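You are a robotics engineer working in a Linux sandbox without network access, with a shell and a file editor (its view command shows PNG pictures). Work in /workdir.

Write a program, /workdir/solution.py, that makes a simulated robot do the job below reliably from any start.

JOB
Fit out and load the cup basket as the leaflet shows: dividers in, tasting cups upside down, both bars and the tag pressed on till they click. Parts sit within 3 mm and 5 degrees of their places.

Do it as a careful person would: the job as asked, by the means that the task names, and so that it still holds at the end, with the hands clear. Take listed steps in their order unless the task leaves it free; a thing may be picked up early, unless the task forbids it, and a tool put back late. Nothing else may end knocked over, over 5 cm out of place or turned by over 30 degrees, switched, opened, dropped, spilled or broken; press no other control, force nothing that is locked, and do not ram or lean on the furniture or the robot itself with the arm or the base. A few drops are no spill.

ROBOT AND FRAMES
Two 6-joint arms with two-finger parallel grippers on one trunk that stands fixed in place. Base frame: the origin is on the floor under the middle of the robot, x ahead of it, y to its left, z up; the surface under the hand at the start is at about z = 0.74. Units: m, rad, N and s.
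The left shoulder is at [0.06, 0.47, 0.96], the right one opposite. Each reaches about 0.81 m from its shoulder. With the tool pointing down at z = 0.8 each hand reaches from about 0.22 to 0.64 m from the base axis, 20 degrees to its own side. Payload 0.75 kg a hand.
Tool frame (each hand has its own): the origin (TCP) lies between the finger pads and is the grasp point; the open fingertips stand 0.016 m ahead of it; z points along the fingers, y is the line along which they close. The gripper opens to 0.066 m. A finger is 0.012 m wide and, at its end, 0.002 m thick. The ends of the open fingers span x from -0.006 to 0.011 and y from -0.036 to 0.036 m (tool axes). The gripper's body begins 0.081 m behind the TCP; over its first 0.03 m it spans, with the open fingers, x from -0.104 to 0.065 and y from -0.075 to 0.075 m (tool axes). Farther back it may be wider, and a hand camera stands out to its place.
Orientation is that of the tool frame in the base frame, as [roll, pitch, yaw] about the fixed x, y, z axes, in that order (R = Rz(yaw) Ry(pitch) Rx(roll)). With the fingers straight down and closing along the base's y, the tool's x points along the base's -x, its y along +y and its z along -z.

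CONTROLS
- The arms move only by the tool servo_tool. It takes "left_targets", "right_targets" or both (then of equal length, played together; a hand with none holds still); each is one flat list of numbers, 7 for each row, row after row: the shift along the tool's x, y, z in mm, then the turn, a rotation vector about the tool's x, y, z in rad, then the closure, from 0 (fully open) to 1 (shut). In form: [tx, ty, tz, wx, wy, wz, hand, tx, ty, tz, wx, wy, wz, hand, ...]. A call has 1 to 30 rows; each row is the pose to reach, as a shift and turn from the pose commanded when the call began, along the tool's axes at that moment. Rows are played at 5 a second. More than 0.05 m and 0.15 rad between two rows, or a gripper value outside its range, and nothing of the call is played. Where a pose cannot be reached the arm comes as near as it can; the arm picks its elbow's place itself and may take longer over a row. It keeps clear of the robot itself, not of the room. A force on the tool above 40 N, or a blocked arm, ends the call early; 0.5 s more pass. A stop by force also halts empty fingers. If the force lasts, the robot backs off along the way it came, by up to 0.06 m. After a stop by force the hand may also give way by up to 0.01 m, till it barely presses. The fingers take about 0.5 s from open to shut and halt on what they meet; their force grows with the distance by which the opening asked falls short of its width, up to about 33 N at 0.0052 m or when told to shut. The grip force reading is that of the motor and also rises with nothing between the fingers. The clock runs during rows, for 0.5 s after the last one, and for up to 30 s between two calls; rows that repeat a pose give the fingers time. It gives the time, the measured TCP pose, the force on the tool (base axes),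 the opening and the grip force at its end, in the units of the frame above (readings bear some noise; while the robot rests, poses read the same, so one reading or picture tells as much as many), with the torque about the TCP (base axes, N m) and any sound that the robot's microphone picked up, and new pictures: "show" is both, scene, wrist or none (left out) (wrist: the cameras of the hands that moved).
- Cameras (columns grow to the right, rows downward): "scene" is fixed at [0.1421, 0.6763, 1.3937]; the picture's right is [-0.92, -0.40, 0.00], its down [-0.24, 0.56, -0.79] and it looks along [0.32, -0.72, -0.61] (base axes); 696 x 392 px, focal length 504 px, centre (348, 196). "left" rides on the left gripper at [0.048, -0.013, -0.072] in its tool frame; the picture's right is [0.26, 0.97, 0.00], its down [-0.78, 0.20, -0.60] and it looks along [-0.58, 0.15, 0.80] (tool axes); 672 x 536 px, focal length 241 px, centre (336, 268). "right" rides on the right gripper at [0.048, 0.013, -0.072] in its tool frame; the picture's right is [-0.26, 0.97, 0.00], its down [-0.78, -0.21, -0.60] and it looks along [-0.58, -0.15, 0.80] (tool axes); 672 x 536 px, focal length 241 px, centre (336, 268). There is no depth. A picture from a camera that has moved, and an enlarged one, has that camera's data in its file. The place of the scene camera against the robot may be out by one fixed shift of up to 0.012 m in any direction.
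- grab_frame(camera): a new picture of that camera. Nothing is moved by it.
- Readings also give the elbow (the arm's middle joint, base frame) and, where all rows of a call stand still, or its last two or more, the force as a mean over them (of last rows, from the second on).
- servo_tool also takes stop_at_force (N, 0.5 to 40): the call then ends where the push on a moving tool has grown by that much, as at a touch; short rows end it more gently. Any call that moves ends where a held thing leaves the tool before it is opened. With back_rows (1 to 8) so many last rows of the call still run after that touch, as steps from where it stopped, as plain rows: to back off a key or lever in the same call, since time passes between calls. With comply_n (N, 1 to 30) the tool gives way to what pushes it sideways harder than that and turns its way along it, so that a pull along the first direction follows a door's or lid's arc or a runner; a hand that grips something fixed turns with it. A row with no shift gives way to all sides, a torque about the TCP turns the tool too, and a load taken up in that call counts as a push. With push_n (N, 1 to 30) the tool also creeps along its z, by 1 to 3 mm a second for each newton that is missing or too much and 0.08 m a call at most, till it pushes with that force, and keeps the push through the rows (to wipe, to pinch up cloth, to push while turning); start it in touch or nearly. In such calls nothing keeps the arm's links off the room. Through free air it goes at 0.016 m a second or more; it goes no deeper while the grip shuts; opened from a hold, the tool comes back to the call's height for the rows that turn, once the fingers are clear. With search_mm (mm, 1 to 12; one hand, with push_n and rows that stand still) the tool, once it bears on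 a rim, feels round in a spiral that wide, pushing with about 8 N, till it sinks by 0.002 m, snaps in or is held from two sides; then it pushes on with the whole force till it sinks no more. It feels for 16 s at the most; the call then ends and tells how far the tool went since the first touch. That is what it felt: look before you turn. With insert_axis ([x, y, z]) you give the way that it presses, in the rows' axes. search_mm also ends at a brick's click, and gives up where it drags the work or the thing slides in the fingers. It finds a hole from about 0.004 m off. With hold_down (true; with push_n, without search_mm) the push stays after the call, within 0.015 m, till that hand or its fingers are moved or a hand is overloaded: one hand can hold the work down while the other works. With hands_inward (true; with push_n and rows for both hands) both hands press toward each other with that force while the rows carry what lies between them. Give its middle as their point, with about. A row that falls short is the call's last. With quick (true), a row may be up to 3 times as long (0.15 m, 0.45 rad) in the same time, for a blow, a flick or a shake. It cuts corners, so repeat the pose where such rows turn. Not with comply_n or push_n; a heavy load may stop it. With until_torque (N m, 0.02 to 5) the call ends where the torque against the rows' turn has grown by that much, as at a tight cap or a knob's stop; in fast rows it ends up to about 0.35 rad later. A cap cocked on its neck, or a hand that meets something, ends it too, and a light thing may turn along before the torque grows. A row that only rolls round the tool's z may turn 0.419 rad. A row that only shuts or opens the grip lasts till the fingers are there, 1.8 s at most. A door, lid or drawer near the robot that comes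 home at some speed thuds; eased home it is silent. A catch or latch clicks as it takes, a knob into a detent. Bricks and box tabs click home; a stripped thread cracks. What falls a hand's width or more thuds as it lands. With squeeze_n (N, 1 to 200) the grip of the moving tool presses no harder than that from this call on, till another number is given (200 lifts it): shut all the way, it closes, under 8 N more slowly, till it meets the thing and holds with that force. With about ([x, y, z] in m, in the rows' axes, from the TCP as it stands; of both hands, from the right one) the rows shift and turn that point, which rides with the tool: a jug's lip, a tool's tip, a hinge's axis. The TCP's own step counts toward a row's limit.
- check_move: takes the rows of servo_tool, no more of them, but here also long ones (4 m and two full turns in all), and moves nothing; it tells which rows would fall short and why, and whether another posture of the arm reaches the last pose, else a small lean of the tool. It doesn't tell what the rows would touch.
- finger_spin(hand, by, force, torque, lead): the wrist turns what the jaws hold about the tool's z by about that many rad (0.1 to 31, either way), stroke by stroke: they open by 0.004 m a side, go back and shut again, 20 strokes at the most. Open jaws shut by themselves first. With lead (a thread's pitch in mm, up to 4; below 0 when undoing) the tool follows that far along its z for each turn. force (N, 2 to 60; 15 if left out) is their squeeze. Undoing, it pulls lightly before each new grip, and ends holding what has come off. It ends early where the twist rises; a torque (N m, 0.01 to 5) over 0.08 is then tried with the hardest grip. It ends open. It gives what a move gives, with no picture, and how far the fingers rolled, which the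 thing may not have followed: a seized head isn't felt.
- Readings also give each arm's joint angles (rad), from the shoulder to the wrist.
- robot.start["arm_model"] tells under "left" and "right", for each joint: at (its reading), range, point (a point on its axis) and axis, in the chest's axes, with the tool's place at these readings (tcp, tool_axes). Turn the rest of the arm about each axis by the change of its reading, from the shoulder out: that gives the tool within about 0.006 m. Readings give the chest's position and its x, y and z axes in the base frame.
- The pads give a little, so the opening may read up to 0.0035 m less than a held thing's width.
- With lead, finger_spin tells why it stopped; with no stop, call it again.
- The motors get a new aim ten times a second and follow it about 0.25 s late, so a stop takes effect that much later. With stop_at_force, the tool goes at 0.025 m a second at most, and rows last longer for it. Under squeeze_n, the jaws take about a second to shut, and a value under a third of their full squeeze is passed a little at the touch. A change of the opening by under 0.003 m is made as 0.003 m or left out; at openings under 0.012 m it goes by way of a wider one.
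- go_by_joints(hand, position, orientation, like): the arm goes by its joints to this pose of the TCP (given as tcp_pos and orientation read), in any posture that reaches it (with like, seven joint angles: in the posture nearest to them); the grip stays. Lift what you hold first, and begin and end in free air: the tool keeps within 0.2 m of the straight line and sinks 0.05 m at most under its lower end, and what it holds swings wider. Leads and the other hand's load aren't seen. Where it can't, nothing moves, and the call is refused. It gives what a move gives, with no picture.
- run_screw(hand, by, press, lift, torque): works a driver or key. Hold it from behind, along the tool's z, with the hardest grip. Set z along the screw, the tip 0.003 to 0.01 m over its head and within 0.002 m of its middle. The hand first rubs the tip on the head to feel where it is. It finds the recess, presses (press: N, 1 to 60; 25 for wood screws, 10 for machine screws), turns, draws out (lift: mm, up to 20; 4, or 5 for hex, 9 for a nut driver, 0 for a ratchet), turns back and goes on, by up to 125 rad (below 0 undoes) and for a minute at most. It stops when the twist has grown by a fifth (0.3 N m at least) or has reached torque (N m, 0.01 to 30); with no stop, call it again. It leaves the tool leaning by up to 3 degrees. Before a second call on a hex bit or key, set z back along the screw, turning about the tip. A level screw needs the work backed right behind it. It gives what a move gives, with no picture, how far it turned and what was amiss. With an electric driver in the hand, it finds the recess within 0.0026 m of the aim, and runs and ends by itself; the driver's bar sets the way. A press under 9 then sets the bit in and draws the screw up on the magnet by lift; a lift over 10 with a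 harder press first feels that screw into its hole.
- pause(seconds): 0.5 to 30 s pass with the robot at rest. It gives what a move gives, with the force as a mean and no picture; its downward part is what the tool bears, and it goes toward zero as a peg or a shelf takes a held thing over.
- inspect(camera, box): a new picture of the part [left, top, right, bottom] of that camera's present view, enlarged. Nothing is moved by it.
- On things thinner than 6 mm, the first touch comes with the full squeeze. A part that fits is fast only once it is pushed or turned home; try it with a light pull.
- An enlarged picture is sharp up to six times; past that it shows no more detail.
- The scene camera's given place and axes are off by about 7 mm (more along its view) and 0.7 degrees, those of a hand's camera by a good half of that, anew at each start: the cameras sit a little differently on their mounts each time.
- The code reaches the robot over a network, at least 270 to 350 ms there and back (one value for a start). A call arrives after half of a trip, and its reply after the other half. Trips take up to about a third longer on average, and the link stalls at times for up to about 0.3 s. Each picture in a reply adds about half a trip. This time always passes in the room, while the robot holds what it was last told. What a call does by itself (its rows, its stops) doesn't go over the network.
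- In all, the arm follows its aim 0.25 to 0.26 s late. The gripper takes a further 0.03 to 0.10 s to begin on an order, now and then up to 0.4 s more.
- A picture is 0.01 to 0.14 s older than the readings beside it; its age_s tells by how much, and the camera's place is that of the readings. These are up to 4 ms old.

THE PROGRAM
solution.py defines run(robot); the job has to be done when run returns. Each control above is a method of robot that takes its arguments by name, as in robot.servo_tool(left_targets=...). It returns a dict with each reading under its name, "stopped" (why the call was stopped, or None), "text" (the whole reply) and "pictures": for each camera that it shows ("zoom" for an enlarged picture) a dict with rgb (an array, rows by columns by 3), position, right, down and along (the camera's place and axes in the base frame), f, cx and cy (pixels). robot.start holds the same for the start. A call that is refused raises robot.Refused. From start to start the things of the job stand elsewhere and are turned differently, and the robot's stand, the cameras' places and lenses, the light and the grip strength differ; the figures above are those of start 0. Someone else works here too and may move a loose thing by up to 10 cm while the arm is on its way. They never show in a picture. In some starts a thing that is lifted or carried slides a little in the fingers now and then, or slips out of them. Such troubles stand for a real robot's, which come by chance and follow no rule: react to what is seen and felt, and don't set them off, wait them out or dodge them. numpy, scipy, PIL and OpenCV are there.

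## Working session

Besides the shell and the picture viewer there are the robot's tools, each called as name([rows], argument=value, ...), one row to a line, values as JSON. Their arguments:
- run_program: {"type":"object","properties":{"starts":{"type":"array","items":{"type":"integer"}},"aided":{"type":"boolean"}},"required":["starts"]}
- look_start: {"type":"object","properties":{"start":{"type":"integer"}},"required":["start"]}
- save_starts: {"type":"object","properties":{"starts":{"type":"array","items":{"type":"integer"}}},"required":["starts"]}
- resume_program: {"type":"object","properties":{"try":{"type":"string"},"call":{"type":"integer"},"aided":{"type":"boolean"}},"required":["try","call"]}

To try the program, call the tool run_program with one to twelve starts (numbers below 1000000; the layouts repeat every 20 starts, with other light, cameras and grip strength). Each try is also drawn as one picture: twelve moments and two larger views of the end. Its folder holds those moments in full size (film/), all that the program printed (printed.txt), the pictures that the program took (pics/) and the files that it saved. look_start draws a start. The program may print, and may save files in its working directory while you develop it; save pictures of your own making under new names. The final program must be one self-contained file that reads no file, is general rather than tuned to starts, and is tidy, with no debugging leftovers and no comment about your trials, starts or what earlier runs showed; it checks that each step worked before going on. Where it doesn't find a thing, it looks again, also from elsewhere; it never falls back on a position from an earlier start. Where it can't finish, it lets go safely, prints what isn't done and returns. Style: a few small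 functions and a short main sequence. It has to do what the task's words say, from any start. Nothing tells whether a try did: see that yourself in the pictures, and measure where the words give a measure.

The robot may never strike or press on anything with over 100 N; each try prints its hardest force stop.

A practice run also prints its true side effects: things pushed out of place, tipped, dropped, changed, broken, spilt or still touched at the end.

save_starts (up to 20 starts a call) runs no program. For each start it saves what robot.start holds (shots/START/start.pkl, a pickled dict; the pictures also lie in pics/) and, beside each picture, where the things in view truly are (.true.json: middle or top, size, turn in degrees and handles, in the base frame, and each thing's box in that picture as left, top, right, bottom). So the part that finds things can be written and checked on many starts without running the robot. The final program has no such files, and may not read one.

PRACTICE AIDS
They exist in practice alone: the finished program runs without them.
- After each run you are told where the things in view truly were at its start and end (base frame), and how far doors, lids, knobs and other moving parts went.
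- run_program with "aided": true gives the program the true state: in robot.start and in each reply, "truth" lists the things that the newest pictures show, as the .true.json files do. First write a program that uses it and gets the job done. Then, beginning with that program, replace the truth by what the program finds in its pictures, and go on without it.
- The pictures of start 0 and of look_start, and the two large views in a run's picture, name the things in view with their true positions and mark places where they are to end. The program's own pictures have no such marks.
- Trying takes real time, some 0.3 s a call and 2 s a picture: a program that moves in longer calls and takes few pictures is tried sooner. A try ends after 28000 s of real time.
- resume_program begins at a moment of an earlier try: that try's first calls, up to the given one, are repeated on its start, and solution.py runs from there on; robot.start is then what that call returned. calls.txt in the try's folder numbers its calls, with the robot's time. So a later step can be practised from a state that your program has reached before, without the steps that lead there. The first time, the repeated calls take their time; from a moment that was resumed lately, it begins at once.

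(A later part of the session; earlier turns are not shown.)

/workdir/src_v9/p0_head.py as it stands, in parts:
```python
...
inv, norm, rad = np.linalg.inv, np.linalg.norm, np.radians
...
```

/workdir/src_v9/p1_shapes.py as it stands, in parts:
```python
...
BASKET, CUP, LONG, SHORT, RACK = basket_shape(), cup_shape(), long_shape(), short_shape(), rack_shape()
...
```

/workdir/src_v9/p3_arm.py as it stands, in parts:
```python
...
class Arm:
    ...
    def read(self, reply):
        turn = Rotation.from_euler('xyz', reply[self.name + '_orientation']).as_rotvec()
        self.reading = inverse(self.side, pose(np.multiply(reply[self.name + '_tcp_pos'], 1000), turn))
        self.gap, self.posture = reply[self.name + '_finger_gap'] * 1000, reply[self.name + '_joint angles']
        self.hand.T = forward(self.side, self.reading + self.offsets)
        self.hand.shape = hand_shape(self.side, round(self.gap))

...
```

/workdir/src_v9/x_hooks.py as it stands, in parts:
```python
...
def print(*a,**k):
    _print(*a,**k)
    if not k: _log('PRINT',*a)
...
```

```bash
cd /workdir; python - <<'E'
s=open('tmp/meas.py').read()
a=s.index("D='''"); b=s.index("'''\nG=")
D="""172 515 20 514 -16 515 56 479 93 551 92 552 20 479 20 479 -51 550 -52 479 20 551 20 419 20|-90 -180 0 -90 90 90
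173 513 58 514 22 512 93 475 128 548 131 548 59 478 57 479 -14 550 -13 477 57 549 59 417 55|-89 2 1 -89 -89 91
174 515 20 515 -16 515 56 480 92 551 93 550 20 479 19 479 -53 551 -54 479 20 551 20 419 20|-90 -180 0 90 -90 90
175 540 65 540 29 539 101 503 135 574 138 577 67 578 -7 504 64 507 -8 504 64 576 66 444 63|-89 1 1 -89 91 91
176 515 121 516 84 516 156 479 191 550 192 552 120 480 120 480 47 552 49 479 120 551 120 419 120|-90 0 0 -90 -90 90
177 520 51 521 15 521 87 484 122 555 125 557 50 484 52 485 -22 558 -22 485 50 557 51 425 50|-90 0 0 -90 -90 90
178 522 66 524 30 521 101 483 136 556 138 558 67 486 65 488 -9 562 -4 486 64 558 66 426 62|-88 2 2 92 -88 91
179 515 20 515 -16 515 56 480 91 552 92 551 20 478 19 478 -53 550 -53 479 20 551 20 419 20|-90 180 0 90 -90 89
180 516 44 517 8 516 80 480 114 551 115 552 44 482 -30 481 43 554 -28 481 43 553 44 421 42|-89 -179 1 91 91 91
181 519 89 521 53 518 126 480 160 553 163 555 91 484 89 486 16 558 18 484 88 556 91 424 86|-88 2 2 -88 -88 92
182 521 70 522 34 520 106 482 140 555 143 557 72 486 69 489 -5 560 -1 485 68 557 71 425 66|-88 2 2 92 -88 -88
183 515 170 514 134 515 206 479 242 552 241 552 171 480 171 478 99 551 98 479 170 551 170 419 170|-90 0 0 90 90 90"""
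exec(s[:a]+"D='''"+D+s[b:])
E
python - <<'E'
import glob,os,cv2,numpy as np
d='/workdir/runs/055_start177'
fs=[f for f in sorted(glob.glob(d+'/pics/*.png'),key=lambda f:int(os.path.basename(f).split('_')[0])) if '/000_' not in f]
k=''.join(os.path.basename(f).split('_')[1][0] for f in fs); S=[i for i in range(len(k)) if k[i:i+6]=='lllrrr']; print(k[:50],S)
idx=[S[0]+2,S[0]+6,S[0]+7,S[0]+8,S[0]+9,S[1]+2,S[1]+6,S[1]+7,S[2]-1,S[2]+2]
T=[]
for j in idx:
    im=cv2.resize(cv2.imread(fs[j]),(280,223),interpolation=cv2.INTER_AREA); cv2.putText(im,os.path.basename(fs[j]),(3,14),0,.5,(0,0,255),1); T.append(im)
cv2.imwrite('/workdir/tmp/s.png',np.vstack([np.hstack(T[:5]),np.hstack(T[5:])]))
E
```

```text
172 worst divider 1.0 cup 1.0 mm cells 6 turn 0.0
173 worst divider 1.0 cup 1.2 mm cells 6 turn 0.7
174 worst divider 0.0 cup 2.0 mm cells 6 turn 0.0
175 worst divider 0.8 cup 1.5 mm cells 6 turn 0.3
176 worst divider 1.0 cup 1.4 mm cells 6 turn 0.0
177 worst divider 1.1 cup 2.6 mm cells 6 turn 0.4
178 worst divider 1.4 cup 2.7 mm cells 6 turn 0.7
179 worst divider 0.0 cup 1.4 mm cells 6 turn 1.0
180 worst divider 1.1 cup 1.4 mm cells 6 turn 0.1
181 worst divider 1.1 cup 1.3 mm cells 6 turn 0.2
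182 worst divider 0.6 cup 1.8 mm cells 6 turn 0.2
183 worst divider 1.0 cup 1.4 mm cells 6 turn 0.0
llzzzrrzzzlllrrrzzzzlllrrrzzzzzzzzzzzzlllrrrzzzzzz [10, 20, 38]
```

View /workdir/tmp/s.png

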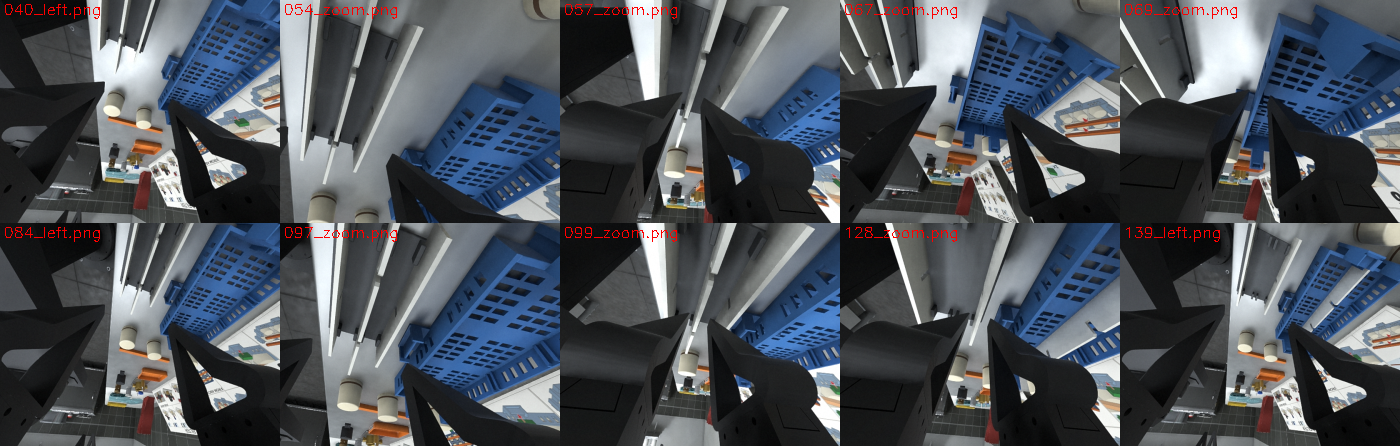

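```bash
cd /workdir && cat > tmp/ends.txt <<'E'
148 523 35 524 -2 522 70 485 106 558 108 559 35 487 33 488 -37 560 -36 487 34 559 35 427 33
149 514 71 514 35 514 107 478 141 551 143 550 70 478 70 477 -2 550 -2 478 70 550 71 418 70
150 565 29 566 -7 564 65 527 101 600 102 601 30 529 28 531 -45 603 -43 529 28 601 30 469 26
151 514 53 514 17 513 89 477 124 549 125 551 52 478 52 478 -20 551 -20 478 52 550 53 418 52
152 515 20 515 -16 515 56 480 92 551 92 551 21 478 19 480 -51 552 -52 479 20 551 20 419 20
153 513 59 514 23 512 94 476 129 548 132 549 60 476 58 480 -14 551 -14 477 57 549 59 417 56
154 515 20 515 -16 515 56 479 92 552 92 552 19 480 20 480 -52 551 -53 479 20 551 20 419 20
155 542 66 543 30 541 102 504 138 576 139 578 68 580 -5 507 -7 506 64 506 65 578 67 446 63
156 515 120 515 84 515 156 478 192 551 193 550 120 479 121 479 48 551 48 479 120 551 120 419 120
157 522 48 522 12 522 84 485 120 557 120 558 49 486 49 486 -23 558 -24 486 48 558 49 426 48
158 519 66 520 30 518 102 481 137 553 139 555 66 482 65 485 -7 556 -5 483 65 555 67 423 63
159 514 20 514 -16 515 55 479 92 551 92 551 20 479 19 479 -51 550 -53 478 20 550 20 418 20
160 515 42 515 6 515 78 477 114 550 114 551 43 481 -30 478 42 553 -29 479 42 551 43 419 41
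161 519 89 520 53 518 125 482 159 554 162 555 90 484 88 486 15 558 17 483 88 555 90 423 86
162 521 67 521 31 520 102 484 137 556 139 557 67 486 66 488 -7 559 -5 485 65 557 67 425 64
163 515 170 514 135 515 207 478 243 550 243 552 170 478 171 480 99 553 97 479 170 551 171 419 170
164 516 20 516 -16 516 56 481 92 552 92 551 20 479 19 480 -52 551 -53 480 20 552 20 420 20
165 516 20 516 -16 515 56 478 93 552 93 552 20 479 20 480 -52 551 -52 479 20 551 20 419 20
166 536 33 536 -3 535 69 499 105 570 106 572 34 498 33 500 -40 573 -39 499 33 571 34 439 32
167 515 -29 515 -66 515 6 479 42 550 43 552 -32 478 -30 480 -102 552 -102 479 -30 551 -30 419 -30
168 524 36 525 -1 523 72 486 106 560 108 560 36 491 -37 488 36 563 -35 488 35 560 36 428 33
169 515 70 515 34 515 106 478 142 552 142 552 70 478 71 478 -1 551 -2 479 70 551 70 419 70
170 564 29 566 -7 562 65 525 100 596 104 599 32 528 28 532 -45 603 -40 528 28 600 31 468 25
171 513 53 514 17 512 89 476 123 548 126 549 54 477 53 477 -20 550 -17 477 53 549 54 417 52
172 515 20 514 -16 515 56 479 93 551 92 552 20 479 20 479 -51 550 -52 479 20 551 20 419 20
173 513 58 514 22 512 93 475 128 548 131 548 59 478 57 479 -14 550 -13 477 57 549 59 417 55
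174 515 20 515 -16 515 56 480 92 551 93 550 20 479 19 479 -53 551 -54 479 20 551 20 419 20
175 540 65 540 29 539 101 503 135 574 138 577 67 578 -7 504 64 507 -8 504 64 576 66 444 63
176 515 121 516 84 516 156 479 191 550 192 552 120 480 120 480 47 552 49 479 120 551 120 419 120
177 520 51 521 15 521 87 484 122 555 125 557 50 484 52 485 -22 558 -22 485 50 557 51 425 50
178 522 66 524 30 521 101 483 136 556 138 558 67 486 65 488 -9 562 -4 486 64 558 66 426 62
179 515 20 515 -16 515 56 480 91 552 92 551 20 478 19 478 -53 550 -53 479 20 551 20 419 20
180 516 44 517 8 516 80 480 114 551 115 552 44 482 -30 481 43 554 -28 481 43 553 44 421 42
181 519 89 521 53 518 126 480 160 553 163 555 91 484 89 486 16 558 18 484 88 556 91 424 86
182 521 70 522 34 520 106 482 140 555 143 557 72 486 69 489 -5 560 -1 485 68 557 71 425 66
183 515 170 514 134 515 206 479 242 552 241 552 171 480 171 478 99 551 98 479 170 551 170 419 170
E
cat > tmp/meas2.py <<'E'
import numpy as np,sys
np.set_printoptions(suppress=True,precision=2,linewidth=160)
G=np.array([0,-36j,36j]+[x+1j*y for x in(-36,36) for y in(-72,0,72)]+[-36,36,-96]); R=[0,1,2,9,10,11]; w=np.array([.5,.5,.5,1,1,1])
E=[];S=[]
for l in open('tmp/ends.txt'):
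    v=list(map(float,l.split())); p=np.array(v[1::2])+1j*np.array(v[2::2]); pm,gm=np.average(p[R],weights=w),np.average(G[R],weights=w)
    r=(w*(p[R]-pm))@(G[R]-gm).conj(); r/=abs(r); q=(p-pm)/r+gm
    d=q[3:9,None]-G[3:9]; E.append(d[abs(d).argmin(0),range(6)]); S.append(int(v[0]))
E=np.array(E); print('cells',G[3:9]); print('mean',E.mean(0)); print('rms',np.sqrt((abs(E)**2).mean(0)), 'all',np.sqrt((abs(E)**2).mean()))
o=np.argsort(-abs(E).ravel())[:10]; print([(S[k//6],k%6,round(abs(E.ravel()[k]),1)) for k in o])
E
python tmp/meas2.py; python - <<'E'
import glob,re,numpy as np
v=[]
for f in glob.glob('/workdir/runs/0[23][5679]_*/trace.txt'):
    for l in open(f):
        m=re.match(r'\[\d+\]   miss \[(.*)\] FREE CUP',l)
        if m: v.append(np.linalg.norm(np.array(m.group(1).split(),float)[:3]))
v=np.array(v); print(len(v),[(t,int((v>t).sum())) for t in(1.5,1.7,1.8,1.9,2,2.3,3)])
E
```

```text
cells [-36.-72.j -36. +0.j -36.+72.j  36.-72.j  36. +0.j  36.+72.j]
mean [ 0.16-0.09j -0.07+0.12j  0.04-0.17j  0.15-0.32j  0.16+0.j    0.26+0.15j]
rms [1.15 1.02 0.98 1.13 1.01 1.01] all 1.0513588778812428
[(163, np.int64(3), np.float64(2.5)), (167, np.int64(4), np.float64(2.4)), (177, np.int64(5), np.float64(2.4)), (178, np.int64(3), np.float64(2.1)), (174, np.int64(3), np.float64(2.0)), (182, np.int64(0), np.float64(1.9)), (177, np.int64(1), np.float64(1.8)), (171, np.int64(2), np.float64(1.8)), (168, np.int64(5), np.float64(1.8)), (175, np.int64(4), np.float64(1.6))]
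283 [(1.5, 53), (1.7, 31), (1.8, 22), (1.9, 18), (2, 15), (2.3, 10), (3, 3)]
```

```bash
cd /workdir && cmp solution.py final_v9.py && cmp solution.py runs/055_start183/solution.py && echo "solution.py is the tested file"; grep -nE "open\(|pickle|truth|import |print\(" solution.py; grep -niE "#.*(trial|try |tries|run |runs|start [0-9]|debug|todo)" solution.py; awk 'length>120' solution.py | wc -l
```

```text
solution.py is the tested file
6:import collections
7:import functools
8:import itertools
10:import cv2
11:import numpy as np
12:from scipy.optimize import least_squares
13:from scipy.spatial import ConvexHull
14:from scipy.spatial.transform import Rotation
1197:            print('Trouble:', trouble)
1206:    print('Not done: ' + ', '.join(left) if left else 'Done.')
0
```

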